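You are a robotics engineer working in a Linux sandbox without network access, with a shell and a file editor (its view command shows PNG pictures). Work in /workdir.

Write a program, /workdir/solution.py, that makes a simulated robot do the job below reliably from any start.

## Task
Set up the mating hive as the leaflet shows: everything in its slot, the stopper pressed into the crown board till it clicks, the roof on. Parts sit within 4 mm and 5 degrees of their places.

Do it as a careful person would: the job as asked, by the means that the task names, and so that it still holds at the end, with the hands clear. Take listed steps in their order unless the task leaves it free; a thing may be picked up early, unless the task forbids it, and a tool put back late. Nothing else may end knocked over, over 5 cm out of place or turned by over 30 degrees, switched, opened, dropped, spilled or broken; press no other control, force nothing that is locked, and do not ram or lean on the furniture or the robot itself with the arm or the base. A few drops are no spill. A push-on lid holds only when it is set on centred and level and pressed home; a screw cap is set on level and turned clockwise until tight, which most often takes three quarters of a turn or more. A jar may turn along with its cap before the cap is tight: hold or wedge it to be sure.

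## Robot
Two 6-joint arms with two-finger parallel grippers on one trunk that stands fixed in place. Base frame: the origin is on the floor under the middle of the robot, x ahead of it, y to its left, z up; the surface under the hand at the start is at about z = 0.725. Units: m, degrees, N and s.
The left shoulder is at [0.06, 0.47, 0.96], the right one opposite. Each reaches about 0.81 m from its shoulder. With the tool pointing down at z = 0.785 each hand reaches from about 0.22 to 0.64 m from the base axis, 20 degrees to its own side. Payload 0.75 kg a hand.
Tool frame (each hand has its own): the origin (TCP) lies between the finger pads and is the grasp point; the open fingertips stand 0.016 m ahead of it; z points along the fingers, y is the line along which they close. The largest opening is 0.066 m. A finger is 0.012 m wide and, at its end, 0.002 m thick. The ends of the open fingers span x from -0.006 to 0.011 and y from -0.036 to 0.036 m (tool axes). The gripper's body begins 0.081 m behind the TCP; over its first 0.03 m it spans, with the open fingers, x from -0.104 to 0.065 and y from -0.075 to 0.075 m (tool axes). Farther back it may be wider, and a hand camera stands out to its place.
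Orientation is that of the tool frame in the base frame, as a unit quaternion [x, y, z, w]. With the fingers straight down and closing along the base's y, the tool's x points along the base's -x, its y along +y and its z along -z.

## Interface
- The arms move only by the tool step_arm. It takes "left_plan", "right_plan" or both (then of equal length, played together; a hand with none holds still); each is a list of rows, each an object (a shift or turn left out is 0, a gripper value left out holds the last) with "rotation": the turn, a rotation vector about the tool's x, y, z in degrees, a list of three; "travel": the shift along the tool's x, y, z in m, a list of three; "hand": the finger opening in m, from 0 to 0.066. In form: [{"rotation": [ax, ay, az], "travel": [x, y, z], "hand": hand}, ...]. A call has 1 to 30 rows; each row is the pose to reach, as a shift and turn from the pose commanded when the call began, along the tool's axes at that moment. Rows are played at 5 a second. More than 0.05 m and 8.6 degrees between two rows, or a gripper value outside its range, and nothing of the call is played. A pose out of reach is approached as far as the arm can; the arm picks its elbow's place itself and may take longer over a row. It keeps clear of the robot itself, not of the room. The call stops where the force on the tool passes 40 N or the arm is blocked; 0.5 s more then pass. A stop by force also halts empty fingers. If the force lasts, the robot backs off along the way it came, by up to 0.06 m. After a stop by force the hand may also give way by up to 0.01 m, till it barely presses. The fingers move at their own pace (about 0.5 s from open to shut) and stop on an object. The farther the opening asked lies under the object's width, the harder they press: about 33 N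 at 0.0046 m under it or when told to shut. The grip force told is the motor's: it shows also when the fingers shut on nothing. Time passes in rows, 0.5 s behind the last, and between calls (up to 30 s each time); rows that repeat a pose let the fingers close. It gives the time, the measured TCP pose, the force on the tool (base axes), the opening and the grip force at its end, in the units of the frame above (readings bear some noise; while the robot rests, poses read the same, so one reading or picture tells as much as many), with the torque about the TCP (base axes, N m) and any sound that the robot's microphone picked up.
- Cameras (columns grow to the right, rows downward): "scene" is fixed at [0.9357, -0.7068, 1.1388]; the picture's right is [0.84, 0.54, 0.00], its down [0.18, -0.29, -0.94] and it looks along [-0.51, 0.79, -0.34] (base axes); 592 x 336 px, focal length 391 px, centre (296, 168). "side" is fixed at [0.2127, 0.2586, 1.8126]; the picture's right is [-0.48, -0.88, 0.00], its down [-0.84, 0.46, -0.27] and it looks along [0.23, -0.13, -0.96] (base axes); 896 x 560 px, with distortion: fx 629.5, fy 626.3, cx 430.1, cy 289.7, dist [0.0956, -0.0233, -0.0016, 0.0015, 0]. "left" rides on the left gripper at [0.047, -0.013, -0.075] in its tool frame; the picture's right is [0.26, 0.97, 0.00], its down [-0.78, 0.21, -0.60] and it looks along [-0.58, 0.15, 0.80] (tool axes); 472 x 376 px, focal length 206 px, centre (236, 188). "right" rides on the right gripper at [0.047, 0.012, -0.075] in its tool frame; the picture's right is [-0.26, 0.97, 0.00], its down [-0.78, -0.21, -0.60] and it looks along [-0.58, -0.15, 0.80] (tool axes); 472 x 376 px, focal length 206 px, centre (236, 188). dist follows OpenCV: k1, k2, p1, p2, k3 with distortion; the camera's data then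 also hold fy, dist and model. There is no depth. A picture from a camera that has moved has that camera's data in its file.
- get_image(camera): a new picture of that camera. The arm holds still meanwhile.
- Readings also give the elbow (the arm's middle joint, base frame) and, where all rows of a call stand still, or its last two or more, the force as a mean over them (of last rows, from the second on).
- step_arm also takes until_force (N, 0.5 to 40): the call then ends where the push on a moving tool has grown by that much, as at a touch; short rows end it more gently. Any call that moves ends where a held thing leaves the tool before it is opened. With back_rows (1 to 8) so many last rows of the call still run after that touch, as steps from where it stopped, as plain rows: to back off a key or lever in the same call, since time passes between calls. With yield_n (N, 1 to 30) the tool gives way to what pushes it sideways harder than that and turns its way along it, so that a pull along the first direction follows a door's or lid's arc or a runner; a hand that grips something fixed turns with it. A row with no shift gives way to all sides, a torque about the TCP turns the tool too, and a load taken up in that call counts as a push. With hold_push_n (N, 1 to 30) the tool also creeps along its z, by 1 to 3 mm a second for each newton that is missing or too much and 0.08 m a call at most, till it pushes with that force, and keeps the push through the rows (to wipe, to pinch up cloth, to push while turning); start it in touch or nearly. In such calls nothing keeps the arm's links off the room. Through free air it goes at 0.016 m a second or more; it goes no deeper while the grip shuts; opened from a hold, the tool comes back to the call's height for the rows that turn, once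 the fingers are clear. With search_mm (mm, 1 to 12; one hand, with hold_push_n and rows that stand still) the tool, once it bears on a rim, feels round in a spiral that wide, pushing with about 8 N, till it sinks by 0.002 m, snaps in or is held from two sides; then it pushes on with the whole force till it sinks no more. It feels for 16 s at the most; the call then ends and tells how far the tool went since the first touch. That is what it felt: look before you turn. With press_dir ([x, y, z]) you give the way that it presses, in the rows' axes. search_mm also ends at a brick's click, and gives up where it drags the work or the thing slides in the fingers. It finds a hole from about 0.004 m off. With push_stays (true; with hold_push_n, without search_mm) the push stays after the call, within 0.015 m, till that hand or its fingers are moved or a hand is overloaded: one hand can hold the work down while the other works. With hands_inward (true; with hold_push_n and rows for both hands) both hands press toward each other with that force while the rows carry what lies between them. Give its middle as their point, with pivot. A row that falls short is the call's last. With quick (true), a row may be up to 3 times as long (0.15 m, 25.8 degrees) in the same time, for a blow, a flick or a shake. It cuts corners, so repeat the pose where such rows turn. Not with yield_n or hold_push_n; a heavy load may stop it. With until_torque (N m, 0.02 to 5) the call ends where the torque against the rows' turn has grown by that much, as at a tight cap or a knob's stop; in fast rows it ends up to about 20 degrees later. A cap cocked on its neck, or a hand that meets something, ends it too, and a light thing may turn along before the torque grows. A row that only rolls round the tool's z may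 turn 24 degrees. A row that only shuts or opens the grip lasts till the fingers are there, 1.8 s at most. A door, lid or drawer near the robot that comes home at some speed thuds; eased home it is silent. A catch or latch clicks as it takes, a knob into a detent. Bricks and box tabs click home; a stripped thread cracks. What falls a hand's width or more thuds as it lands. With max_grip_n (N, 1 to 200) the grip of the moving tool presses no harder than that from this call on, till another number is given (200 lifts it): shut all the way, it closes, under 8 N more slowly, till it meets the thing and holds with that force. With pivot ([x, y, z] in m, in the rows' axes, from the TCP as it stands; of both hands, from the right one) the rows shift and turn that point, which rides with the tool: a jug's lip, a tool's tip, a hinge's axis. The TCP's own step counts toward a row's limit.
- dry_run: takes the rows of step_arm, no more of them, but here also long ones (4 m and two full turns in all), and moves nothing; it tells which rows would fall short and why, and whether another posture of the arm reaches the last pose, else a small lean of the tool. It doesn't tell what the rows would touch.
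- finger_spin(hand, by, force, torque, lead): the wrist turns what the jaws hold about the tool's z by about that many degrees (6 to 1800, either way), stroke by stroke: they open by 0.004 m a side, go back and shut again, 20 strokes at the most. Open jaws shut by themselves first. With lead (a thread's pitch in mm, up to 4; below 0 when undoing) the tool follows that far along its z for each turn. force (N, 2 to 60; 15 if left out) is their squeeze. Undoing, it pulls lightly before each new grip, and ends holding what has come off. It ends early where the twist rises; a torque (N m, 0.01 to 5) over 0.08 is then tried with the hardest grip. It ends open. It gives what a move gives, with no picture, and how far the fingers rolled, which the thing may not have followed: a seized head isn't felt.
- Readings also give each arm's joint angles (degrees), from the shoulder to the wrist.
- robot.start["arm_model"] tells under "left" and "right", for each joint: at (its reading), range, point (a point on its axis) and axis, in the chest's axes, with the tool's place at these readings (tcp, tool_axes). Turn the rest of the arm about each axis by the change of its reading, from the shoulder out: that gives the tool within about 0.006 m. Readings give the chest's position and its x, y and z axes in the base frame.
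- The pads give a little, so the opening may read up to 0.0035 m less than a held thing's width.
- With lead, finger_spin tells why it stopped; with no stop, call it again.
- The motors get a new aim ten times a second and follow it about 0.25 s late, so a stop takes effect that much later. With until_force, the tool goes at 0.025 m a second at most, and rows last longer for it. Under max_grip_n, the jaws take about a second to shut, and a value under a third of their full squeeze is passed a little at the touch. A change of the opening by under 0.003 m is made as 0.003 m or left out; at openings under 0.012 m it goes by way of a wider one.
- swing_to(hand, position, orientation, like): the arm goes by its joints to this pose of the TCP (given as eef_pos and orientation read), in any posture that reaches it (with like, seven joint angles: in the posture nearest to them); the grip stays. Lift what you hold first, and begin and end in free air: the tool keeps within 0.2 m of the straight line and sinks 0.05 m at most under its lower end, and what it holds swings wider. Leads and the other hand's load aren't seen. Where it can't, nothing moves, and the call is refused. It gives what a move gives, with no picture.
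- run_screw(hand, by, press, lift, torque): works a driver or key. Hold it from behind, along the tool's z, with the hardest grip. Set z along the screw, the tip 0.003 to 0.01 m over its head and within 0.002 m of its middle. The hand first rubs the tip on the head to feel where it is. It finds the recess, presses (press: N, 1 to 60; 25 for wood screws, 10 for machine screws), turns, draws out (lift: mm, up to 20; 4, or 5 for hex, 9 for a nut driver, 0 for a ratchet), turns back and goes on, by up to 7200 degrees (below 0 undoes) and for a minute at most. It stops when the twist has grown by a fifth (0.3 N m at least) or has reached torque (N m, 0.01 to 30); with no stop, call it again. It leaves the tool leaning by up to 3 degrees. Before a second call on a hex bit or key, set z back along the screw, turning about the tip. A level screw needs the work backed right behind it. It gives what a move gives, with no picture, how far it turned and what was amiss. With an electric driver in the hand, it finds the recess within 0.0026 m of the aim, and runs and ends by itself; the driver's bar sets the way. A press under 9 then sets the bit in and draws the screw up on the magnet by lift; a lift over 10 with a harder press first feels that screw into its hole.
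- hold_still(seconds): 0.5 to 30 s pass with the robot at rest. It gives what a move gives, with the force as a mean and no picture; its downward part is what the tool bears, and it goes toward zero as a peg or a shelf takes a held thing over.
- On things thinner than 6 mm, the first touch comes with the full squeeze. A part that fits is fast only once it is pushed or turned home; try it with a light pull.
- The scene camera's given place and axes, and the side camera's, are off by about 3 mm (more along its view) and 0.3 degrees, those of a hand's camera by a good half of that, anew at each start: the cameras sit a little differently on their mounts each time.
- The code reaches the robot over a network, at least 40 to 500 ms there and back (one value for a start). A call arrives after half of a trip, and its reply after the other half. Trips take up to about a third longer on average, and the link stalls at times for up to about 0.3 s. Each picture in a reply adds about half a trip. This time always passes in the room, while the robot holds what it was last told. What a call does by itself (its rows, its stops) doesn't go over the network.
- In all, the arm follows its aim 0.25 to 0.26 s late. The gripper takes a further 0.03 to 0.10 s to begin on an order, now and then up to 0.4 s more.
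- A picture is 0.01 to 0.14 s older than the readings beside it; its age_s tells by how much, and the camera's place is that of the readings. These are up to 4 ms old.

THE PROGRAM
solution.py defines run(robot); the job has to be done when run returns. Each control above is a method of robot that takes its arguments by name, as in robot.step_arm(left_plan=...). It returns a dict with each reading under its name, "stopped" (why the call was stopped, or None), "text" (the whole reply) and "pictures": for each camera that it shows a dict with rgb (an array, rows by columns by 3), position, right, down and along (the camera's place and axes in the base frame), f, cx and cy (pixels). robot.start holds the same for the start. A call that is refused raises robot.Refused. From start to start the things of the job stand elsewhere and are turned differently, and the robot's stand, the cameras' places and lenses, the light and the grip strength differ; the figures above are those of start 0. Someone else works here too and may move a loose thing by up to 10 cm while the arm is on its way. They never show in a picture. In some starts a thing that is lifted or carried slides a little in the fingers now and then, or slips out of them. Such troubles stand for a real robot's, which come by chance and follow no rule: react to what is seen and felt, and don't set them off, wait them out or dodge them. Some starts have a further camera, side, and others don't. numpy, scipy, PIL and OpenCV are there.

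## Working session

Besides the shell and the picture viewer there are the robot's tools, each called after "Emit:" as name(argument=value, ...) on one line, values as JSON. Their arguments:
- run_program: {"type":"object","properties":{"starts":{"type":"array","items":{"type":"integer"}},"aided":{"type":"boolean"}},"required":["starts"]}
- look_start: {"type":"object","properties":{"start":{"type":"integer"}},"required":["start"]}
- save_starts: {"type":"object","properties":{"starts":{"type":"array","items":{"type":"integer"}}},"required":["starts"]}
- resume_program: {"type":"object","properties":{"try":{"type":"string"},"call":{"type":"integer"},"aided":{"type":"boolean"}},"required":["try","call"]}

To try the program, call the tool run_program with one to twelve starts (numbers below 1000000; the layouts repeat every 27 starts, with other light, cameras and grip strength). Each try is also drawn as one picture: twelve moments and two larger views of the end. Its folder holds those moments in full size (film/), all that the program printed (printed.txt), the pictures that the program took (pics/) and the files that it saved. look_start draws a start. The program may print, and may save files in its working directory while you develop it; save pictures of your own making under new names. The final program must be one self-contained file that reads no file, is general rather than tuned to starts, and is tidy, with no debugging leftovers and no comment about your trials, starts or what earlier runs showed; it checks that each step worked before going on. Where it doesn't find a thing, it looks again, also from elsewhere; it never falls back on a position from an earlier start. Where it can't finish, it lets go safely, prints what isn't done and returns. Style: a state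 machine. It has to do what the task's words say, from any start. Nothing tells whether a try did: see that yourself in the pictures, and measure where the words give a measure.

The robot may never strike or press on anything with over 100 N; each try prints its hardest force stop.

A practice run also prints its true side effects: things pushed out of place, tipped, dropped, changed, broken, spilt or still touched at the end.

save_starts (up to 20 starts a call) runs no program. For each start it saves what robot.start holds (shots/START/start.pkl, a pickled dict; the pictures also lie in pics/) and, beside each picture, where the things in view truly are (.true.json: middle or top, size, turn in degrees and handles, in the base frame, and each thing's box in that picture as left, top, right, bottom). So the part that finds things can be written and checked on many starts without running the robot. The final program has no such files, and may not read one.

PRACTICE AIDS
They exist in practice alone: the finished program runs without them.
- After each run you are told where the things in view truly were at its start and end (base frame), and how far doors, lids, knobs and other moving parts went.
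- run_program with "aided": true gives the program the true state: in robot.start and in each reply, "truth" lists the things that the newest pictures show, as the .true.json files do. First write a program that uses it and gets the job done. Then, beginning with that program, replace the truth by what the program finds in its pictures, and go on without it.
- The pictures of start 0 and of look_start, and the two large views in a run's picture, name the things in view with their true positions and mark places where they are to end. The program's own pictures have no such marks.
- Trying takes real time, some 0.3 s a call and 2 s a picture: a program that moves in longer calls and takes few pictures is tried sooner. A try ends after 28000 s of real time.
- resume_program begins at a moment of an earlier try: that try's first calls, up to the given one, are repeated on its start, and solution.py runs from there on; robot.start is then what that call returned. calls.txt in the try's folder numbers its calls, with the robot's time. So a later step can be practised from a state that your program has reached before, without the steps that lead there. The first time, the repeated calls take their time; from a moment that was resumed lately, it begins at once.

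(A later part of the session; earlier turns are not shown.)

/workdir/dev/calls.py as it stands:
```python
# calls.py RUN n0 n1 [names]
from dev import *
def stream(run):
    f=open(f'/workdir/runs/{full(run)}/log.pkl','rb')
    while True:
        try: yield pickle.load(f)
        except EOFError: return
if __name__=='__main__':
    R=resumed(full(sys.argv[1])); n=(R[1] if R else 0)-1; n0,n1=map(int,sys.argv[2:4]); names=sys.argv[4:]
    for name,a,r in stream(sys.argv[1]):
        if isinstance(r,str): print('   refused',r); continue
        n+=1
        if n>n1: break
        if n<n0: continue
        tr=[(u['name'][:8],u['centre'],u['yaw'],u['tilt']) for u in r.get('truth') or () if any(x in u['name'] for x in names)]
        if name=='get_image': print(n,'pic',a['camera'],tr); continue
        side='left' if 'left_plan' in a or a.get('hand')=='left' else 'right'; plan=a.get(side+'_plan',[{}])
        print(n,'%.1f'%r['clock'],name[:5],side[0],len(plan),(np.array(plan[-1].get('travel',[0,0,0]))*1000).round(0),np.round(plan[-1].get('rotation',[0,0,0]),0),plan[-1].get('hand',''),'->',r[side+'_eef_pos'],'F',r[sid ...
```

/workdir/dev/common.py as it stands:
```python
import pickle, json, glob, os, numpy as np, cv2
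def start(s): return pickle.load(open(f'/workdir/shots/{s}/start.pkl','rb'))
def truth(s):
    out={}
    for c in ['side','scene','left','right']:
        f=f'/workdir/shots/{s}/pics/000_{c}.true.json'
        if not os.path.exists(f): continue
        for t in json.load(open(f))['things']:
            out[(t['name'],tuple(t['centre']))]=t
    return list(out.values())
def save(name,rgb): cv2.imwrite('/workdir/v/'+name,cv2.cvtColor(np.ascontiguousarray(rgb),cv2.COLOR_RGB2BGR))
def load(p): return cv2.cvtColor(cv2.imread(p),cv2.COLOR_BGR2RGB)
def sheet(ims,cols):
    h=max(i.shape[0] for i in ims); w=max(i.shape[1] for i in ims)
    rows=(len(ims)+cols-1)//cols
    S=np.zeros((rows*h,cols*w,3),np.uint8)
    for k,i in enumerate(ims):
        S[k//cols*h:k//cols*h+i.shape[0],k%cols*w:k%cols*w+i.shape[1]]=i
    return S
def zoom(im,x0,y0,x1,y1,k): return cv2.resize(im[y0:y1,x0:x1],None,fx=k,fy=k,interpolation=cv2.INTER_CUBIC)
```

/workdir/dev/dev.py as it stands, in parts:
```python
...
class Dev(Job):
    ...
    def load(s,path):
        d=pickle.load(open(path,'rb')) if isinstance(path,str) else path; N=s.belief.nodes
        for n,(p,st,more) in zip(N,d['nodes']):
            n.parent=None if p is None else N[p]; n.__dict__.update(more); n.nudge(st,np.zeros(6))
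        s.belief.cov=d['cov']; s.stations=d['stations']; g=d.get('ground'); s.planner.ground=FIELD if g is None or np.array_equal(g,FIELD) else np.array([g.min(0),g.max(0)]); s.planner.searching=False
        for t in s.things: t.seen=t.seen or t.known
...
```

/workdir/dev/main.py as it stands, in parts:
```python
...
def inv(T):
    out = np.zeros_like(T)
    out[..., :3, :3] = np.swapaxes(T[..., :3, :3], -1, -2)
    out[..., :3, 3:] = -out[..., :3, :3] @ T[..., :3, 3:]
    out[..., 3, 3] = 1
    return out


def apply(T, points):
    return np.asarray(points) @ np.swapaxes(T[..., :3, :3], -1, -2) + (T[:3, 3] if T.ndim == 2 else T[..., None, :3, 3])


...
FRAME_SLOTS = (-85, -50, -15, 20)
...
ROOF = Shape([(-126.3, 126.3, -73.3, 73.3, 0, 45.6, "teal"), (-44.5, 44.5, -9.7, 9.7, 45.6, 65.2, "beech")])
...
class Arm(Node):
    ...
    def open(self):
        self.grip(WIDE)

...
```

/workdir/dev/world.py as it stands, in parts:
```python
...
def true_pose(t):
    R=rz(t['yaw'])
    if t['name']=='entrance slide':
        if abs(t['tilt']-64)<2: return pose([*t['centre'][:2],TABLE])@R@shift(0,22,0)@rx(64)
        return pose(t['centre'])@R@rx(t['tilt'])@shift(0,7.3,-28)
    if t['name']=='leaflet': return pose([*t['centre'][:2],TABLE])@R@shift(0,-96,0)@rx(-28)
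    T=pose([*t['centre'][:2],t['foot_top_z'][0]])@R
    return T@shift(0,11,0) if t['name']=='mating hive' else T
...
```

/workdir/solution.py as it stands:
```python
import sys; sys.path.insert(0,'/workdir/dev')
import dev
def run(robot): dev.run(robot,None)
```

```bash
cd /workdir/dev; cat world.py | head -40; cat > fin.py <<'E'
import sys,glob,os,pickle,numpy as np,math
from dev import *
def last_truth(run):
    T={}; n=0
    f=open(f'/workdir/runs/{run}/log.pkl','rb'); hive=None; out={}
    while True:
        try: name,a,rep=pickle.load(f)
        except EOFError: break
        if isinstance(rep,dict) and rep.get('truth'):
            tr=rep['truth']; h=[u for u in tr if u['name']=='mating hive']
            if not h: continue
            H=true_pose(h[0]); fr={}
            for u in tr:
                c=apply(inv(H),np.array(u['centre']))
                if u['name']!='mating hive' and abs(c[0])<.13 and abs(c[1])<.09:
                    key=u['name'].split()[-1]+('%d'%np.argmin(np.abs(np.array(FRAME_SLOTS)-c[0]*1000)) if 'comb' in u['name'] else '')
                    out[key]=(c*1000,(u['yaw']-h[0]['yaw']+90)%180-90,u['tilt'])
    return out
if __name__=='__main__':
    A={}
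    for d in sorted(sum((glob.glob(f'/workdir/runs/{p}*') for p in sys.argv[1:]),[])):
        if not os.path.exists(d+'/log.txt') or 'The hive is set up' not in open(d+'/log.txt').read(): continue
        for k,v in last_truth(os.path.basename(d)).items(): A.setdefault(k,[]).append(np.r_[v[0],v[1],v[2]])
    np.set_printoptions(precision=1,suppress=True)
    for k,v in sorted(A.items()):
        v=np.array(v); print(k,len(v),'med',np.median(v,0),'min',v.min(0),'max',v.max(0))
E
timeout 550 python fin.py 050 051
```

```text
import sys; sys.path.insert(0,'/workdir/dev')
from scipy.spatial import ConvexHull
from main import *
from common import truth, start, save, sheet
import time
np.set_printoptions(precision=2,suppress=True,linewidth=200)
NAMES={'mating hive':HIVE,'fondant feeder':FEEDER,'comb frame':FRAME,'queen excluder':EXCLUDER,'crown board':CROWN,'hive roof':ROOF,'stopper':STOPPER,'slide holder':HOLDER,'frame holder':RACK,'entrance slide':SLIDE,'leaflet':LEAFLET}
def true_pose(t):
    R=rz(t['yaw'])
    if t['name']=='entrance slide':
        if abs(t['tilt']-64)<2: return pose([*t['centre'][:2],TABLE])@R@shift(0,22,0)@rx(64)
        return pose(t['centre'])@R@rx(t['tilt'])@shift(0,7.3,-28)
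    if t['name']=='leaflet': return pose([*t['centre'][:2],TABLE])@R@shift(0,-96,0)@rx(-28)
    T=pose([*t['centre'][:2],t['foot_top_z'][0]])@R
    return T@shift(0,11,0) if t['name']=='mating hive' else T
class FakeRobot:
    def __init__(s,k): s.start=start(k)
def layout(k):
    tr={}
    for kk in (k+27,k):
        if kk<40:
            for t in truth(kk):
                if t['name'] in NAMES and not any(np.linalg.norm(np.subtract(t['centre'],u['centre']))<.015 for u in tr.get(t['name'],[])): tr.setdefault(t['name'],[]).append(t)
    return tr
def true_world(k):
    B=Belief(); r=FakeRobot(k); arms=[Arm(s,r,B,None) for s in('left','right')]
    hive=make_hive(); parts=make_parts(); things=[hive,*parts,Thing('frame holder',RACK),Thing('slide holder',HOLDER),Thing('leaflet',LEAFLET)]
    tr=layout(k)
    for t in things:
        n=t.name if not t.name.startswith('comb') else 'comb frame'
        if tr.get(n): t.T=true_pose(tr[n].pop(0)); t.known=True
    P=Planner(arms,hive,things,np.random.default_rng(0)); P.searching=False; g=np.vstack([apply(t.world,t.shape.hull)[:,:2] for t in things if t.known]); P.ground=np.array([g.min(0),g.max(0)]); return P,parts
def topmap(P,extra=(),k=430):
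    im=np.full((int(.75*k),int(1.3*k),3),60,np.uint8)
    def px(p): return np.stack([(.65-p[...,1])*k,(.85-p[...,0])*k],-1).astype(np.int32)
    col={'mating':(230,200,60),'entran':(255,60,60),'queen ':(60,200,90),'fondan':(240,240,240),'comb f':(250,230,180),'crown ':(200,160,110),'stoppe':(255,160,60),'hive r':(60,150,160),'frame ':(130,90,60),'slide ':(170,120,80),'leafle':(200,200,200)}
    for t in sorted([t for t in P.things if t.known],key=lambda t:t.centre()[2]):
        for c in t.boxes().corners(): cv2.fillConvexPoly(im,cv2.convexHull(px(c)),col[t.name[:6]])
    for B in extra:
        for c in B.corners(): cv2.polylines(im,[cv2.convexHull(px(c))],True,(255,0,255),1)
board 15 med [  0.6  -0.2 123.    0.    0. ] min [ -1.3  -1.2 123.    0.    0. ] max [  1.4   1.7 123.    0.    0. ]
excluder 15 med [46. -0. 61.  0.  0.] min [45.2 -0.9 61.  -1.   0. ] max [47.  1. 61.  0.  0.]
feeder 15 med [79.6 -0.1 60.   0.   0. ] min [78.7 -1.6 60.  -1.   0. ] max [80.   0.3 60.   0.   0. ]
frame0 15 med [-84.4  -0.3  68.    0.    0. ] min [-85.1  -1.1  68.    0.    0. ] max [-83.1   1.4  68.    0.    0. ]
frame1 15 med [-50.   0.  68.   0.   0.] min [-50.7  -1.5  68.    0.    0. ] max [-48.6   1.5  68.    1.    0. ]
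frame2 15 med [-15.2   0.4  68.    0.    0. ] min [-16.   -1.1  68.   -1.    0. ] max [-14.    1.6  68.    1.    0. ]
frame3 15 med [20.  -0.3 68.   0.   0. ] min [19.1 -1.  68.  -1.   0. ] max [21.  1. 68.  1.  0.]
roof 15 med [ -0.    0.2 137.    0.    0. ] min [ -1.4  -1.1 137.   -1.    0. ] max [  1.5   1.7 137.    1.    0. ]
slide 15 med [-39.9 -78.   40.    0.    3. ] min [-41.6 -78.9  40.    0.    2. ] max [-38.6 -77.2  40.    0.    3. ]
stopper 15 med [  0.6  -0.2 123.   -6.    0. ] min [ -1.3  -1.2 123.  -76.    0. ] max [  1.4   1.7 123.   87.    0. ]
```

Emit:
run_program(starts=[1001,1002,1003,1004,1005,1006,1007,1008,1009,1010,1011,1012], aided=true)

```text
start 1001: the program ran to its end; ended at 1360 s after 661 calls; force stops 0; side effects: none; picture: runs/052_start1001/film.png
truly, at the start (base frame, m): mating hive middle [0.464, 0.133, 0.784], turned -85.0 degrees; fondant feeder middle [0.312, 0.093, 0.773], turned 165.0 degrees; comb frame middle [0.472, -0.037, 0.781], turned -91.0 degrees; comb frame middle [0.472, -0.081, 0.781], turned -91.0 degrees; comb frame middle [0.471, -0.125, 0.781], turned -91.0 degrees; comb frame middle [0.47, -0.169, 0.781], turned -91.0 degrees; queen excluder middle [0.469, -0.208, 0.786], turned -91.0 degrees; entrance slide middle [0.295, -0.013, 0.73], turned -179.0 degrees; crown board middle [0.491, 0.477, 0.736], turned 93.0 degrees; hive roof middle [0.287, 0.417, 0.758], turned -80.0 degrees; stopper middle [0.313, -0.241, 0.736], turned -75.0 degrees; slide holder middle [0.31, -0.15, 0.741], turned 0.0 degrees; frame holder middle [0.471, -0.12, 0.738], turned -91.0 degrees
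truly, at the end (base frame, m): mating hive middle [0.484, 0.134, 0.784], turned -89.0 degrees; fondant feeder middle [0.497, 0.054, 0.785], turned 91.0 degrees; comb frame middle [0.495, 0.148, 0.793], turned -89.0 degrees; comb frame middle [0.496, 0.114, 0.793], turned 91.0 degrees; comb frame middle [0.496, 0.185, 0.793], turned -89.0 degrees; comb frame middle [0.494, 0.218, 0.793], turned -89.0 degrees; queen excluder middle [0.496, 0.088, 0.786], turned 91.0 degrees; entrance slide middle [0.417, 0.173, 0.765], turned -89.0 degrees; crown board middle [0.495, 0.135, 0.848], turned -89.0 degrees; hive roof middle [0.495, 0.136, 0.862], turned 91.0 degrees; stopper middle [0.495, 0.135, 0.848], turned -140.0 degrees; slide holder middle [0.31, -0.15, 0.741], turned 0.0 degrees
Trouble: not where it was: fondant feeder x1; The hive is set up x1 |  661  1360s END placed ['slide', 'exclud', 'feeder', 'fr1', 'fr2', 'fr3', 'fr4', 'board', 'stoppe', 'roof'] real 1176s

start 1002: the program ran to its end; ended at 1055 s after 592 calls; force stops 0; side effects: none; picture: runs/052_start1002/film.png
truly, at the start (base frame, m): mating hive middle [0.402, 0.096, 0.784], turned -3.0 degrees; fondant feeder middle [0.363, -0.045, 0.773], turned -100.0 degrees; comb frame middle [0.497, -0.076, 0.781], turned -76.0 degrees; comb frame middle [0.508, -0.119, 0.781], turned -76.0 degrees; comb frame middle [0.518, -0.162, 0.781], turned -76.0 degrees; comb frame middle [0.529, -0.205, 0.781], turned -76.0 degrees; queen excluder middle [0.538, -0.243, 0.786], turned -76.0 degrees; entrance slide middle [0.326, -0.215, 0.755], turned 87.0 degrees; crown board middle [0.54, 0.426, 0.736], turned -120.0 degrees; hive roof middle [0.333, 0.417, 0.758], turned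 -89.0 degrees; stopper middle [0.559, -0.34, 0.736], turned -19.0 degrees; slide holder middle [0.337, -0.242, 0.741], turned 11.0 degrees; frame holder middle [0.517, -0.157, 0.738], turned -76.0 degrees
truly, at the end (base frame, m): mating hive middle [0.38, 0.098, 0.784], turned -32.0 degrees; fondant feeder middle [0.453, 0.064, 0.785], turned -32.0 degrees; comb frame middle [0.374, 0.115, 0.793], turned -32.0 degrees; comb frame middle [0.403, 0.097, 0.793], turned -32.0 degrees; comb frame middle [0.344, 0.134, 0.793], turned -32.0 degrees; comb frame middle [0.314, 0.151, 0.793], turned -32.0 degrees; queen excluder middle [0.425, 0.083, 0.786], turned -32.0 degrees; entrance slide middle [0.311, 0.061, 0.765], turned -32.0 degrees; crown board middle [0.384, 0.106, 0.848], turned -32.0 degrees; hive roof middle [0.385, 0.106, 0.862], turned -32.0 degrees; stopper middle [0.384, 0.106, 0.848], turned -75.0 degrees; slide holder middle [0.337, -0.242, 0.741], turned 11.0 degrees
Trouble: the right arm was stopped (stopped in row 7 (right hand): the x1; Trouble: the left arm was stopped (stopped in row 10 (left hand): the  x1; The hive is set up x1 |  592  1055s END placed ['slide', 'exclud', 'feeder', 'fr1', 'fr2', 'fr3', 'fr4', 'board', 'stoppe', 'roof'] real 1031s

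start 1003: the program ran to its end; ended at 1493 s after 690 calls; force stops 0; side effects: none; picture: runs/052_start1003/film.png
truly, at the start (base frame, m): mating hive middle [0.39, 0.046, 0.784], turned -74.0 degrees; fondant feeder middle [0.261, -0.139, 0.773], turned -81.0 degrees; comb frame middle [0.468, -0.153, 0.781], turned -102.0 degrees; comb frame middle [0.459, -0.196, 0.781], turned -102.0 degrees; comb frame middle [0.449, -0.239, 0.781], turned -102.0 degrees; comb frame middle [0.44, -0.282, 0.781], turned -102.0 degrees; queen excluder middle [0.431, -0.321, 0.786], turned -102.0 degrees; entrance slide middle [0.236, -0.269, 0.734], turned 172.0 degrees; crown board middle [0.551, 0.346, 0.736], turned -61.0 degrees; hive roof middle [0.32, 0.356, 0.758], turned 84.0 degrees; stopper middle [0.428, -0.425, 0.736], turned 171.0 degrees; slide holder middle [0.268, -0.293, 0.741], turned -22.0 degrees; frame holder middle [0.45, -0.234, 0.738], turned -102.0 degrees; leaflet middle [0.681, -0.043, 0.858], turned -87.0 degrees
truly, at the end (base frame, m): mating hive middle [0.342, -0.001, 0.784], turned 141.0 degrees; fondant feeder middle [0.273, 0.041, 0.785], turned 141.0 degrees; comb frame middle [0.347, -0.019, 0.793], turned 141.0 degrees; comb frame middle [0.319, 0.003, 0.793], turned 141.0 degrees; comb frame middle [0.375, -0.041, 0.793], turned 141.0 degrees; comb frame middle [0.401, -0.063, 0.793], turned 141.0 degrees; queen excluder middle [0.299, 0.02, 0.786], turned 141.0 degrees; entrance slide middle [0.415, 0.026, 0.765], turned 141.0 degrees; crown board middle [0.334, -0.011, 0.848], turned 141.0 degrees; hive roof middle [0.335, -0.011, 0.862], turned -39.0 degrees; stopper middle [0.334, -0.011, 0.848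], turned -24.0 degrees; slide holder middle [0.269, -0.293, 0.741], turned -22.0 degrees; frame holder middle [0.45, -0.234, 0.738], turned -102.0 degrees
Trouble: not where it was: mating hive x1; Trouble: the right arm was stopped (stopped in row 7 (right hand): the x1; Trouble: the stopper did not click x1; The hive is set up x1 |  690  1493s END placed ['slide', 'exclud', 'feeder', 'fr1', 'fr2', 'fr3', 'fr4', 'board', 'stoppe', 'roof'] real 1358s

start 1004: the program ran to its end; ended at 1259 s after 567 calls; force stops 0; side effects: none; picture: runs/052_start1004/film.png
truly, at the start (base frame, m): mating hive middle [0.501, 0.044, 0.784], turned -90.0 degrees; fondant feeder middle [0.431, -0.129, 0.773], turned -94.0 degrees; comb frame middle [0.579, -0.156, 0.781], turned -94.0 degrees; comb frame middle [0.575, -0.2, 0.781], turned -94.0 degrees; comb frame middle [0.572, -0.244, 0.781], turned -94.0 degrees; comb frame middle [0.569, -0.288, 0.781], turned -94.0 degrees; queen excluder middle [0.566, -0.328, 0.786], turned -94.0 degrees; entrance slide middle [0.617, -0.029, 0.73], turned -148.0 degrees; crown board middle [0.617, 0.419, 0.736], turned -80.0 degrees; hive roof middle [0.399, 0.332, 0.758], turned -95.0 degrees; stopper middle [0.455, -0.366, 0.736], turned -75.0 degrees; slide holder middle [0.41, -0.25, 0.741], turned 0.0 degrees; frame holder middle [0.573, -0.24, 0.738], turned -94.0 degrees
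truly, at the end (base frame, m): mating hive middle [0.434, 0.016, 0.784], turned 172.0 degrees; fondant feeder middle [0.353, 0.017, 0.785], turned 172.0 degrees; comb frame middle [0.448, 0.004, 0.793], turned -8.0 degrees; comb frame middle [0.414, 0.009, 0.793], turned -8.0 degrees; comb frame middle [0.481, -0.001, 0.793], turned -8.0 degrees; comb frame middle [0.516, -0.007, 0.793], turned -8.0 degrees; queen excluder middle [0.387, 0.012, 0.786], turned -8.0 degrees; entrance slide middle [0.644, -0.04, 0.73], turned -125.0 degrees; crown board middle [0.617, 0.419, 0.736], turned -80.0 degrees; hive roof middle [0.399, 0.332, 0.758], turned -95.0 degrees; stopper middle [0.455, -0.366, 0.736], turned -75.0 degrees; slide holder middle [0.41, -0.25, 0.741], turned 0.0 degrees
Trouble: no way to take the entrance slide x13; Trouble: the fingers met something on their way to the comb frame 1 x1; Not done: entrance slide, crown board, stopper, hive roof x1 |  567  1259s END placed ['exclud', 'feeder', 'fr1', 'fr2', 'fr3', 'fr4'] real 1378s

start 1005: the program ran to its end; ended at 980 s after 533 calls; force stops 0; side effects: mh roof is still touched; picture: runs/052_start1005/film.png
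truly, at the start (base frame, m): mating hive middle [0.354, 0.055, 0.784], turned 28.0 degrees; fondant feeder middle [0.248, -0.155, 0.773], turned -87.0 degrees; comb frame middle [0.477, -0.127, 0.781], turned -93.0 degrees; comb frame middle [0.475, -0.171, 0.781], turned -93.0 degrees; comb frame middle [0.473, -0.215, 0.781], turned -93.0 degrees; comb frame middle [0.471, -0.259, 0.781], turned -93.0 degrees; queen excluder middle [0.469, -0.299, 0.786], turned -93.0 degrees; entrance slide middle [0.268, -0.355, 0.73], turned 151.0 degrees; crown board middle [0.524, 0.316, 0.736], turned -90.0 degrees; hive roof middle [0.308, 0.359, 0.758], turned -80.0 degrees; stopper middle [0.524, -0.397, 0.736], turned 123.0 degrees; slide holder middle [0.31, -0.25, 0.741], turned 0.0 degrees; frame holder middle [0.473, -0.21, 0.738], turned -93.0 degrees; leaflet middle [0.724, 0.049, 0.858], turned -93.0 degrees
truly, at the end (base frame, m): mating hive middle [0.316, 0.022, 0.784], turned 134.0 degrees; fondant feeder middle [0.253, 0.071, 0.785], turned -46.0 degrees; comb frame middle [0.319, 0.004, 0.793], turned 134.0 degrees; comb frame middle [0.294, 0.029, 0.793], turned 134.0 degrees; comb frame middle [0.342, -0.022, 0.793], turned 134.0 degrees; comb frame middle [0.367, -0.046, 0.793], turned 134.0 degrees; queen excluder middle [0.276, 0.048, 0.786], turned -46.0 degrees; entrance slide middle [0.392, 0.04, 0.765], turned 134.0 degrees; crown board middle [0.308, 0.013, 0.848], turned -46.0 degrees; hive roof middle [0.307, 0.014, 0.864], turned 134.0 degrees; stopper middle [0.308, 0.013, 0.848], turned -83.0 degrees; slide holder middle [0.31, -0.25, 0.741], turned 0.0 degrees; frame holder middle [0.473, -0.21, 0.738], turned -93.0 degrees
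Trouble: not where it was: crown board x1; The hive is set up x1 |  533   980s END placed ['slide', 'exclud', 'feeder', 'fr1', 'fr2', 'fr3', 'fr4', 'board', 'stoppe', 'roof'] real 975s

start 1006: the program ran to its end; ended at 1241 s after 769 calls; force stops 1, the hardest at 40 N; side effects: none; picture: runs/052_start1006/film.png
truly, at the start (base frame, m): mating hive middle [0.401, 0.02, 0.784], turned 174.0 degrees; fondant feeder middle [0.278, -0.131, 0.773], turned -116.0 degrees; comb frame middle [0.441, -0.148, 0.781], turned -76.0 degrees; comb frame middle [0.451, -0.191, 0.781], turned -76.0 degrees; comb frame middle [0.462, -0.234, 0.781], turned -76.0 degrees; comb frame middle [0.473, -0.276, 0.781], turned -76.0 degrees; queen excluder middle [0.482, -0.315, 0.786], turned -76.0 degrees; entrance slide middle [0.392, -0.393, 0.73], turned 13.0 degrees; crown board middle [0.502, 0.337, 0.736], turned -86.0 degrees; hive roof middle [0.336, 0.306, 0.758], turned -90.0 degrees; stopper middle [0.632, -0.207, 0.736], turned -119.0 degrees; slide holder middle [0.31, -0.25, 0.741], turned 0.0 degrees; frame holder middle [0.461, -0.229, 0.738], turned -76.0 degrees; leaflet middle [0.712, 0.114, 0.858], turned -83.0 degrees
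truly, at the end (base frame, m): mating hive middle [0.402, 0.017, 0.784], turned 174.0 degrees; fondant feeder middle [0.321, 0.015, 0.785], turned -6.0 degrees; comb frame middle [0.416, 0.005, 0.793], turned -6.0 degrees; comb frame middle [0.38, 0.009, 0.793], turned -6.0 degrees; comb frame middle [0.449, 0.0, 0.793], turned 174.0 degrees; comb frame middle [0.484, -0.004, 0.793], turned 174.0 degrees; queen excluder middle [0.354, 0.012, 0.786], turned -6.0 degrees; entrance slide middle [0.449, 0.079, 0.765], turned 174.0 degrees; crown board middle [0.4, 0.005, 0.848], turned -6.0 degrees; hive roof middle [0.401, 0.007, 0.862], turned -6.0 degrees; stopper middle [0.4, 0.005, 0.848], turned 128.0 degrees; slide holder middle [0.31, -0.25, 0.741], turned 0.0 degrees; frame holder middle [0.461, -0.229, 0.738], turned -76.0 degrees
Trouble: the right arm was stopped (stopped in row 6 (right hand): the x1; Trouble: the stopper did not click x1; The hive is set up x1 |  769  1240s END placed ['slide', 'exclud', 'feeder', 'fr1', 'fr2', 'fr3', 'fr4', 'board', 'stoppe', 'roof'] real 1138s

start 1007: the program ran to its end; ended at 1216 s after 642 calls; force stops 0; side effects: none; picture: runs/052_start1007/film.png
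truly, at the start (base frame, m): mating hive middle [0.374, 0.144, 0.784], turned -161.0 degrees; fondant feeder middle [0.265, -0.043, 0.773], turned -74.0 degrees; comb frame middle [0.435, -0.038, 0.781], turned -94.0 degrees; comb frame middle [0.432, -0.082, 0.781], turned -94.0 degrees; comb frame middle [0.429, -0.126, 0.781], turned -94.0 degrees; comb frame middle [0.426, -0.17, 0.781], turned -94.0 degrees; queen excluder middle [0.424, -0.21, 0.786], turned -94.0 degrees; entrance slide middle [0.258, -0.318, 0.73], turned -104.0 degrees; crown board middle [0.459, 0.429, 0.736], turned 82.0 degrees; hive roof middle [0.281, 0.457, 0.758], turned -84.0 degrees; stopper middle [0.421, -0.33, 0.736], turned 58.0 degrees; slide holder middle [0.31, -0.15, 0.741], turned 0.0 degrees; frame holder middle [0.43, -0.121, 0.738], turned -94.0 degrees; leaflet middle [0.725, 0.115, 0.858], turned -76.0 degrees
truly, at the end (base frame, m): mating hive middle [0.315, 0.11, 0.784], turned -4.0 degrees; fondant feeder middle [0.395, 0.115, 0.785], turned -4.0 degrees; comb frame middle [0.3, 0.123, 0.793], turned -4.0 degrees; comb frame middle [0.336, 0.12, 0.793], turned -4.0 degrees; comb frame middle [0.266, 0.125, 0.793], turned -4.0 degrees; comb frame middle [0.231, 0.127, 0.793], turned 176.0 degrees; queen excluder middle [0.361, 0.118, 0.786], turned 176.0 degrees; entrance slide middle [0.27, 0.046, 0.765], turned -4.0 degrees; crown board middle [0.316, 0.12, 0.848], turned -4.0 degrees; hive roof middle [0.316, 0.119, 0.862], turned -4.0 degrees; stopper middle [0.316, 0.12, 0.848], turned -15.0 degrees; slide holder middle [0.31, -0.15, 0.741], turned 0.0 degrees
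Trouble: the left arm was stopped (stopped in row 6 (left hand): the h x1; Trouble: the right arm was stopped (stopped in row 10 (right hand): th x1; The hive is set up x1 |  642  1216s END placed ['slide', 'exclud', 'feeder', 'fr1', 'fr2', 'fr3', 'fr4', 'board', 'stoppe', 'roof'] real 1112s

start 1008: the program ran to its end; ended at 1136 s after 667 calls; force stops 0; side effects: none; picture: runs/052_start1008/film.png
truly, at the start (base frame, m): mating hive middle [0.47, 0.098, 0.784], turned -89.0 degrees; fondant feeder middle [0.382, -0.081, 0.773], turned 68.0 degrees; comb frame middle [0.555, -0.129, 0.781], turned -87.0 degrees; comb frame middle [0.557, -0.173, 0.781], turned -87.0 degrees; comb frame middle [0.559, -0.216, 0.781], turned -87.0 degrees; comb frame middle [0.561, -0.26, 0.781], turned -87.0 degrees; queen excluder middle [0.562, -0.3, 0.786], turned -87.0 degrees; entrance slide middle [0.35, 0.061, 0.73], turned 42.0 degrees; crown board middle [0.561, 0.456, 0.736], turned 89.0 degrees; hive roof middle [0.354, 0.393, 0.758], turned -88.0 degrees; stopper middle [0.309, -0.317, 0.736], turned -58.0 degrees; slide holder middle [0.36, -0.2, 0.741], turned 0.0 degrees
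truly, at the end (base frame, m): mating hive middle [0.476, 0.076, 0.784], turned -71.0 degrees; fondant feeder middle [0.513, 0.005, 0.785], turned 109.0 degrees; comb frame middle [0.482, 0.093, 0.793], turned -71.0 degrees; comb frame middle [0.494, 0.061, 0.793], turned -71.0 degrees; comb frame middle [0.471, 0.127, 0.793], turned 108.0 degrees; comb frame middle [0.459, 0.159, 0.793], turned -71.0 degrees; queen excluder middle [0.502, 0.036, 0.786], turned -71.0 degrees; entrance slide middle [0.4, 0.092, 0.765], turned -71.0 degrees; crown board middle [0.485, 0.08, 0.848], turned -71.0 degrees; hive roof middle [0.487, 0.08, 0.862], turned 109.0 degrees; stopper middle [0.485, 0.08, 0.848], turned 45.0 degrees; slide holder middle [0.36, -0.2, 0.741], turned 0.0 degrees
The hive is set up x1 |  667  1136s END placed ['slide', 'exclud', 'feeder', 'fr1', 'fr2', 'fr3', 'fr4', 'board', 'stoppe', 'roof'] real 1054s

start 1009: the program ran to its end; ended at 1444 s after 710 calls; force stops 0; side effects: none; picture: runs/052_start1009/film.png
truly, at the start (base frame, m): mating hive middle [0.378, 0.063, 0.784], turned 86.0 degrees; fondant feeder middle [0.313, -0.149, 0.773], turned -84.0 degrees; comb frame middle [0.499, -0.15, 0.781], turned -84.0 degrees; comb frame middle [0.504, -0.194, 0.781], turned -84.0 degrees; comb frame middle [0.509, -0.237, 0.781], turned -84.0 degrees; comb frame middle [0.513, -0.281, 0.781], turned -84.0 degrees; queen excluder middle [0.518, -0.321, 0.786], turned -84.0 degrees; entrance slide middle [0.582, -0.059, 0.73], turned -115.0 degrees; crown board middle [0.56, 0.361, 0.736], turned -98.0 degrees; hive roof middle [0.354, 0.367, 0.758], turned -73.0 degrees; stopper middle [0.644, -0.315, 0.736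], turned 108.0 degrees; slide holder middle [0.36, -0.25, 0.741], turned 0.0 degrees; frame holder middle [0.508, -0.233, 0.738], turned -84.0 degrees; leaflet middle [0.743, -0.013, 0.858], turned -88.0 degrees
truly, at the end (base frame, m): mating hive middle [0.354, 0.123, 0.784], turned 15.0 degrees; fondant feeder middle [0.427, 0.154, 0.785], turned 16.0 degrees; comb frame middle [0.336, 0.13, 0.793], turned 15.0 degrees; comb frame middle [0.37, 0.139, 0.793], turned 15.0 degrees; comb frame middle [0.303, 0.121, 0.793], turned 15.0 degrees; comb frame middle [0.269, 0.112, 0.793], turned 15.0 degrees; queen excluder middle [0.395, 0.145, 0.786], turned 16.0 degrees; entrance slide middle [0.333, 0.047, 0.765], turned 15.0 degrees; crown board middle [0.352, 0.133, 0.848], turned 15.0 degrees; hive roof middle [0.351, 0.133, 0.862], turned -164.0 degrees; stopper middle [0.352, 0.133, 0.848], turned 171.0 degrees; slide holder middle [0.36, -0.25, 0.741], turned 0.0 degrees; frame holder middle [0.508, -0.233, 0.738], turned -84.0 degrees
Trouble: the right arm was stopped (stopped in row 19 (right hand): th x1; Trouble: the left arm was stopped (stopped in row 7 (left hand): the a x1; Trouble: the left arm was stopped (stopped in row 6 (left hand): the a x1; Trouble: the right arm was stopped (stopped in row 4 (right hand): the x1; The hive is set up x1 |  710  1444s END placed ['slide', 'exclud', 'feeder', 'fr1', 'fr2', 'fr3', 'fr4', 'board', 'stoppe', 'roof'] real 1539s

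start 1010: the program ran to its end; ended at 1161 s after 560 calls; force stops 0; side effects: none; picture: runs/052_start1010/film.png
truly, at the start (base frame, m): mating hive middle [0.448, 0.038, 0.784], turned -107.0 degrees; fondant feeder middle [0.363, -0.374, 0.773], turned 156.0 degrees; comb frame middle [0.539, -0.181, 0.781], turned -84.0 degrees; comb frame middle [0.543, -0.225, 0.781], turned -84.0 degrees; comb frame middle [0.548, -0.269, 0.781], turned -84.0 degrees; comb frame middle [0.552, -0.312, 0.781], turned -84.0 degrees; queen excluder middle [0.556, -0.352, 0.786], turned -84.0 degrees; entrance slide middle [0.635, -0.033, 0.73], turned -70.0 degrees; crown board middle [0.604, 0.334, 0.736], turned 101.0 degrees; hive roof middle [0.415, 0.323, 0.758], turned -95.0 degrees; stopper middle [0.329, -0.191, 0.736], turned 101.0 degrees; slide holder middle [0.41, -0.25, 0.741], turned 0.0 degrees; frame holder middle [0.547, -0.264, 0.738], turned -84.0 degrees
truly, at the end (base frame, m): mating hive middle [0.379, 0.001, 0.784], turned -84.0 degrees; fondant feeder middle [0.398, -0.077, 0.785], turned 96.0 degrees; comb frame middle [0.388, 0.017, 0.793], turned -84.0 degrees; comb frame middle [0.392, -0.019, 0.793], turned -84.0 degrees; comb frame middle [0.384, 0.051, 0.793], turned -84.0 degrees; comb frame middle [0.38, 0.086, 0.793], turned -84.0 degrees; queen excluder middle [0.394, -0.044, 0.786], turned -84.0 degrees; entrance slide middle [0.308, 0.033, 0.765], turned -84.0 degrees; crown board middle [0.391, 0.001, 0.848], turned 96.0 degrees; hive roof middle [0.391, 0.001, 0.862], turned 96.0 degrees; stopper middle [0.391, 0.001, 0.848], turned 35.0 degrees; slide holder middle [0.41, -0.25, 0.741], turned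 0.0 degrees; frame holder middle [0.547, -0.264, 0.738], turned -84.0 degrees
The hive is set up x1 |  560  1161s END placed ['slide', 'exclud', 'feeder', 'fr1', 'fr2', 'fr3', 'fr4', 'board', 'stoppe', 'roof'] real 1099s

start 1011: the program ran to its end; ended at 1234 s after 619 calls; force stops 0; side effects: none; picture: runs/052_start1011/film.png
truly, at the start (base frame, m): mating hive middle [0.531, 0.07, 0.784], turned 8.0 degrees; fondant feeder middle [0.385, -0.108, 0.773], turned -101.0 degrees; comb frame middle [0.537, -0.113, 0.781], turned -77.0 degrees; comb frame middle [0.547, -0.156, 0.781], turned -77.0 degrees; comb frame middle [0.557, -0.198, 0.781], turned -77.0 degrees; comb frame middle [0.566, -0.241, 0.781], turned -77.0 degrees; queen excluder middle [0.575, -0.28, 0.786], turned -77.0 degrees; entrance slide middle [0.409, -0.374, 0.73], turned -124.0 degrees; crown board middle [0.585, 0.377, 0.736], turned -93.0 degrees; hive roof middle [0.402, 0.403, 0.758], turned 85.0 degrees; stopper middle [0.412, -0.315, 0.736], turned -140.0 degrees; slide holder middle [0.41, -0.2, 0.741], turned 0.0 degrees; frame holder middle [0.556, -0.194, 0.738], turned -77.0 degrees
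truly, at the end (base frame, m): mating hive middle [0.43, 0.042, 0.784], turned -37.0 degrees; fondant feeder middle [0.502, 0.003, 0.785], turned -37.0 degrees; comb frame middle [0.425, 0.06, 0.793], turned -36.0 degrees; comb frame middle [0.454, 0.039, 0.793], turned -37.0 degrees; comb frame middle [0.398, 0.08, 0.793], turned -37.0 degrees; comb frame middle [0.369, 0.101, 0.793], turned -37.0 degrees; queen excluder middle [0.474, 0.023, 0.786], turned -37.0 degrees; entrance slide middle [0.358, 0.012, 0.765], turned -37.0 degrees; crown board middle [0.436, 0.051, 0.848], turned -37.0 degrees; hive roof middle [0.436, 0.052, 0.862], turned 143.0 degrees; stopper middle [0.436, 0.051, 0.848], turned 103.0 degrees; slide holder middle [0.41, -0.2, 0.741], turned 0.0 degrees
Trouble: the queen excluder is not in its place x1; The hive is set up x1 |  619  1234s END placed ['slide', 'exclud', 'feeder', 'fr1', 'fr2', 'fr3', 'fr4', 'board', 'stoppe', 'roof'] real 1042s

start 1012: the program ran to its end; ended at 1009 s after 535 calls; force stops 0; side effects: none; picture: runs/052_start1012/film.png
truly, at the start (base frame, m): mating hive middle [0.356, 0.075, 0.784], turned -93.0 degrees; fondant feeder middle [0.403, -0.394, 0.773], turned -62.0 degrees; comb frame middle [0.47, -0.102, 0.781], turned -90.0 degrees; comb frame middle [0.47, -0.146, 0.781], turned -90.0 degrees; comb frame middle [0.47, -0.19, 0.781], turned -90.0 degrees; comb frame middle [0.469, -0.234, 0.781], turned -90.0 degrees; queen excluder middle [0.469, -0.274, 0.786], turned -90.0 degrees; entrance slide middle [0.264, -0.214, 0.73], turned 179.0 degrees; crown board middle [0.511, 0.344, 0.736], turned 85.0 degrees; hive roof middle [0.308, 0.407, 0.758], turned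 75.0 degrees; stopper middle [0.572, -0.131, 0.736], turned 23.0 degrees; slide holder middle [0.22, -0.167, 0.741], turned 0.0 degrees; frame holder middle [0.47, -0.185, 0.738], turned -90.0 degrees
truly, at the end (base frame, m): mating hive middle [0.329, 0.019, 0.784], turned -178.0 degrees; fondant feeder middle [0.25, 0.005, 0.785], turned 2.0 degrees; comb frame middle [0.345, 0.009, 0.793], turned 2.0 degrees; comb frame middle [0.31, 0.007, 0.793], turned -178.0 degrees; comb frame middle [0.38, 0.009, 0.793], turned -178.0 degrees; comb frame middle [0.414, 0.009, 0.793], turned -178.0 degrees; queen excluder middle [0.284, 0.007, 0.786], turned -178.0 degrees; entrance slide middle [0.367, 0.087, 0.765], turned -178.0 degrees; crown board middle [0.33, 0.008, 0.848], turned 1.0 degrees; hive roof middle [0.33, 0.009, 0.862], turned 2.0 degrees; stopper middle [0.33, 0.008, 0.848], turned 5.0 degrees; frame holder middle [0.47, -0.185, 0.738], turned -90.0 degrees; slide holder middle [0.22, -0.167, 0.741], turned 0.0 degrees
Trouble: not where it was: fondant feeder x1; The hive is set up x1 |  535  1009s END placed ['slide', 'exclud', 'feeder', 'fr1', 'fr2', 'fr3', 'fr4', 'board', 'stoppe', 'roof'] real 993s
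```

```bash
cd /workdir/runs; tail -14 052_start1005/log.txt | cut -c1-300; cd ../dev; python calls.py 052_start1005 522 533 | cut -c1-260
```

```text
 499   905s take left hive roof tilt 0 q [ -23.   11.  136.    0.   32. -122.] w 20.0
 503   923s match l roof 0.69/251  0.2s roof[10. -0. -0.] y-0 t0/0
 506   927s match l roof 0.74/174  0.1s roof[10. -0. -0.] y-0 t0/0
 508   932s    lower True [-0.8 -0.   0.2] miss 0.8 F [0.4, -0.2, 2.0]
 509   933s    width 19.6
 512   937s match l roof 0.66/117  0.1s roof[10. -0. -1.] y-0 t0/0
 517   952s match lr roof 0.67/357 hive 0.37/180 | off [-0.1 -0.5 47.2] [ 0.  -0.4  0.4]  0.6s roof[ 8.  1. -1.] y+0 t0/0 hive[6. 0. 0.] y-0 t0/0
 519   957s    lower True [ 0.8 -0.3 -0.2] miss 0.9 F [5.2, -7.8, -2.8]
 521   957s match lr roof 0.67/383 hive 0.46/69 | off [-0.2 -0.  18.8] [ 0.2 -0.2  0. ]  0.5s roof[ 7.  1. -2.] y-0 t0/0 hive[6. 0. 0.] y-0 t0/0
 522   960s    lower True [ 0.8 -0.1  1. ] miss 1.1 F [0.7, -0.3, 6.1]
 524   960s match lr roof 0.67/361 hive 0.47/60 | off [0.5 0.7 0.7] [ 0.5 -1.  -0.1]  0.5s roof[ 7.  1. -2.] y-0 t1/1 hive[7. 1. 0.] y-0 t0/0
 531   970s match lr roof 0.70/491 hive 0.46/60 | off [0.4 0.9 0.8] [ 0.8 -0.9 -0.2]  0.6s roof[ 7.  1. -2.] y-0 t1/1 hive[7. 1. 0.] y+0 t0/0
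The hive is set up
 533   980s END placed ['slide', 'exclud', 'feeder', 'fr1', 'fr2', 'fr3', 'fr4', 'board', 'stoppe', 'roof'] real 975s
522 960.1 step_ l 6 [ 2.  0. 39.] [-1.  2.  0.]  -> [0.3139, 0.0194, 0.8938] F [0.7, -0.3, 6.1] w 0.0196 28.9 [] 
523 pic left []
524 pic right []
525 962.6 step_ l 4 [0. 0. 0.] [ 0. -0.  0.]  -> [0.3139, 0.0194, 0.8938] F [0.6, -0.2, 7.5] w 0.0196 29.6 [] 
526 963.9 step_ l 3 [0 0 0] [0 0 0] 0.0246 -> [0.314, 0.0191, 0.8933] F [-0.1, -1.0, 1.6] w 0.0246 0.0 [] 
527 966.3 step_ l 9 [ -1.   0. -59.] [ 0. -2. -0.]  -> [0.3141, 0.0188, 0.9329] F [1.7, -2.7, -2.0] w 0.0246 0.1 [] 
528 968.2 step_ l 6 [  0.  -0. -20.] [-0.  0. -0.]  -> [0.314, 0.019, 0.9525] F [1.1, -0.5, -2.2] w 0.0246 0.1 [] 
529 969.6 step_ l 3 [0 0 0] [0 0 0] 0.066 -> [0.3141, 0.0189, 0.9546] F [0.0, -0.8, -1.3] w 0.066 0.0 [] 
530 pic left []
531 pic right []
532 975.5 step_ l 20 [ 274.  264. -124.] [ -2.  -3. -31.]  -> [0.3384, 0.3968, 1.0882] F [3.4, -0.8, 2.3] w 0.066 0.1 [] 
533 979.8 step_ r 18 [  61.   -1. -260.] [ 68. -24. -34.]  -> [0.3336, -0.396, 1.0892] F [0.0, 0.3, -1.8] w 0.066 0.1 [] 
```

View /workdir/runs/052_start1005/film.png

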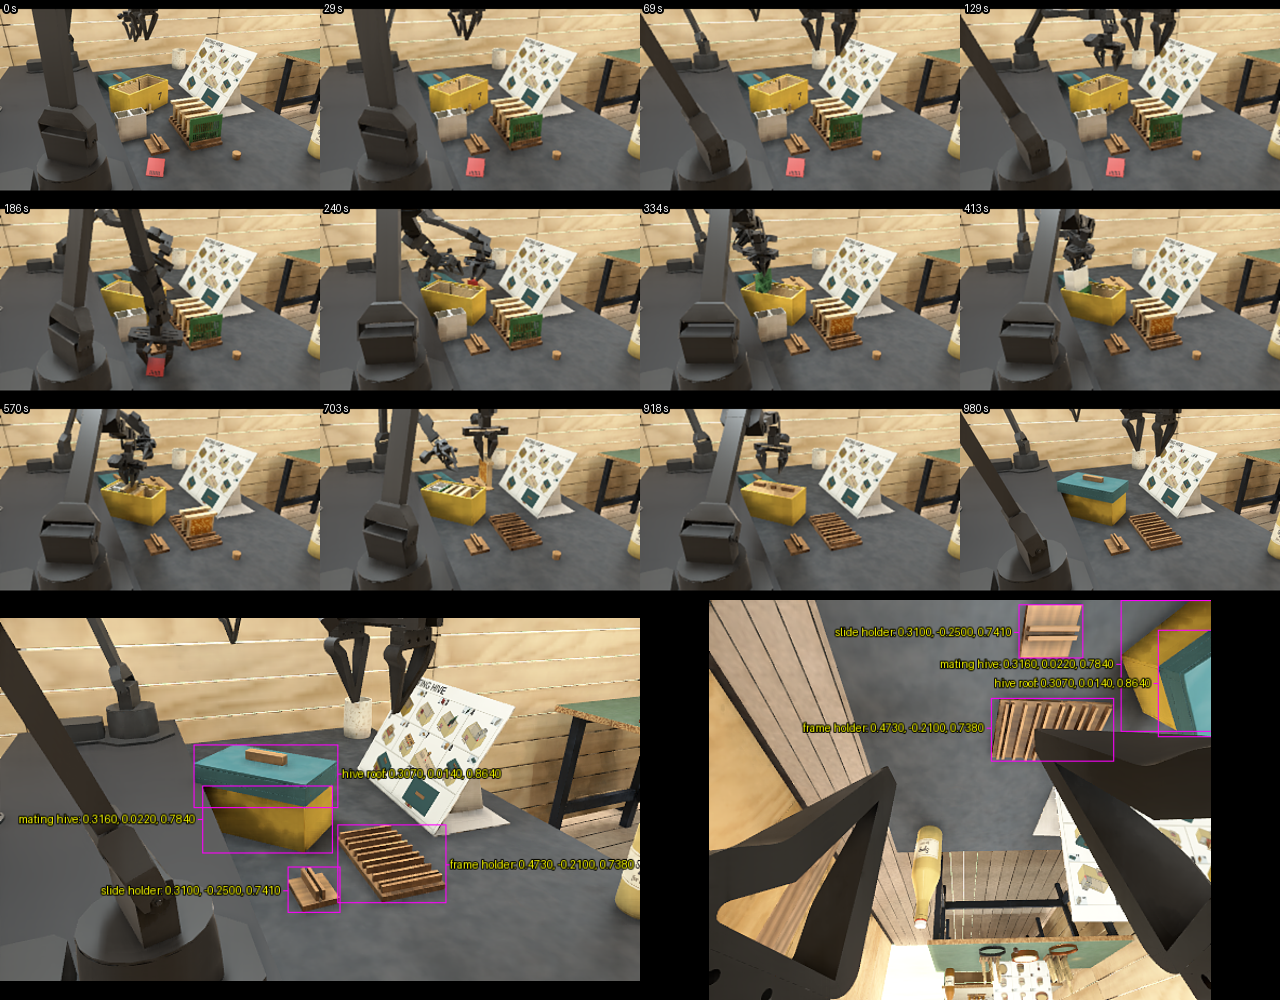

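```bash
cd /workdir/dev; grep -n "TRUNK\|TABLE_TOP =" -A2 src/a_geometry.py; python - <<'E'
from dev import *
import glob
for d in sorted(glob.glob('/workdir/runs/05[0-2]_*')+glob.glob('/workdir/runs/04[3-9]_*')):
    if not os.path.exists(d+'/log.txt') or 'The hive is set up' not in open(d+'/log.txt').read(): continue
    L=sorted(glob.glob(d+'/st/*.pkl'))
    f=open(d+'/log.pkl','rb'); r=None
    while True:
        try: n,a,rep=pickle.load(f)
        except EOFError: break
        if isinstance(rep,dict):
            for u in rep.get('truth') or ():
                if u['name']=='hive roof': r=u
    c=apply(true_pose(r),ROOF.hull); k=c[:,0].argmin()
    print(os.path.basename(d),c[k].round(3)*1000,r['centre'],r['tilt'])
E
```

```text
190:TRUNK = Boxes.of([(-150, 176, -650, 650, 700, 842), (-400, -40, -380, 380, 842, 2000),
191-                  (-30, 150, -560, -380, 842, 890), (-30, 150, 380, 560, 842, 890)])
192:TABLE_TOP = Boxes.of([(0, 1500, -1000, 1000, 600, TABLE / MM)])
193-
194-
043_start1 [310.  31. 829.] [0.456, 0.042, 0.862] 0
043_start12 [304. 138. 829.] [0.444, 0.096, 0.862] 0
043_start3 [218.  93. 829.] [0.361, 0.124, 0.862] 0
043_start9 [381. 160. 829.] [0.51, 0.092, 0.862] 0
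044_start16 [335. 304. 829.] [0.413, 0.18, 0.862] 0
044_start17 [241.   5. 829.] [0.378, -0.045, 0.862] 0
044_start18 [281.  64. 829.] [0.427, 0.059, 0.862] 0
045_start13 [206.  40. 829.] [0.346, -0.003, 0.862] 0
046_start14 [330.  81. 829.] [0.43, -0.026, 0.862] 0
046_start15 [232. -58. 829.] [0.364, 0.004, 0.862] 0
046_start19 [231.  45. 829.] [0.367, -0.009, 0.862] 0
046_start21 [212. -12. 829.] [0.354, 0.024, 0.862] 0
046_start22 [291.  97. 829.] [0.421, 0.03, 0.862] 0
048_start14 [329.  83. 829.] [0.429, -0.024, 0.862] 0
049_start20 [192.  58. 829.] [0.338, 0.048, 0.862] 0
050_start108 [262. 130. 829.] [0.408, 0.123, 0.862] 0
050_start113 [307. 169. 829.] [0.387, 0.047, 0.862] 0
050_start121 [200.  44. 829.] [0.339, -0.001, 0.862] 0
050_start122 [314.  76. 829.] [0.424, -0.02, 0.862] 0
050_start23 [266.  77. 829.] [0.375, -0.02, 0.862] 0
050_start24 [232.  39. 829.] [0.367, -0.018, 0.862] 0
050_start26 [ 351. -105.  829.] [0.486, -0.05, 0.862] 0
051_start25 [201. -63. 829.] [0.334, -0.003, 0.862] 0
051_start47 [232.  83. 829.] [0.368, 0.031, 0.862] 0
051_start48 [201.  -4. 829.] [0.345, 0.019, 0.862] 0
051_start49 [290. -17. 829.] [0.423, 0.043, 0.862] 0
051_start50 [277.  79. 829.] [0.38, -0.024, 0.862] 0
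051_start51 [195.  11. 829.] [0.339, -0.012, 0.862] 0
051_start52 [195. -71. 829.] [0.325, -0.004, 0.862] 0
051_start79 [196. -78. 829.] [0.322, -0.005, 0.862] 0
052_start1001 [420. 261. 829.] [0.495, 0.136, 0.862] 0
052_start1002 [239. 111. 829.] [0.385, 0.106, 0.862] 0
052_start1003 [191.  12. 829.] [0.335, -0.011, 0.862] 0
052_start1005 [167.  54. 829.] [0.307, 0.014, 0.864] 1
052_start1006 [268. -53. 829.] [0.401, 0.007, 0.862] 0
052_start1007 [185.  55. 829.] [0.316, 0.119, 0.862] 0
052_start1008 [377. 176. 829.] [0.487, 0.08, 0.862] 0
052_start1009 [209. 169. 829.] [0.351, 0.133, 0.862] 0
052_start1010 [305. 119. 829.] [0.391, 0.001, 0.862] 0
052_start1011 [291.  69. 829.] [0.436, 0.052, 0.862] 0
052_start1012 [201.  78. 829.] [0.33, 0.009, 0.862] 0
```

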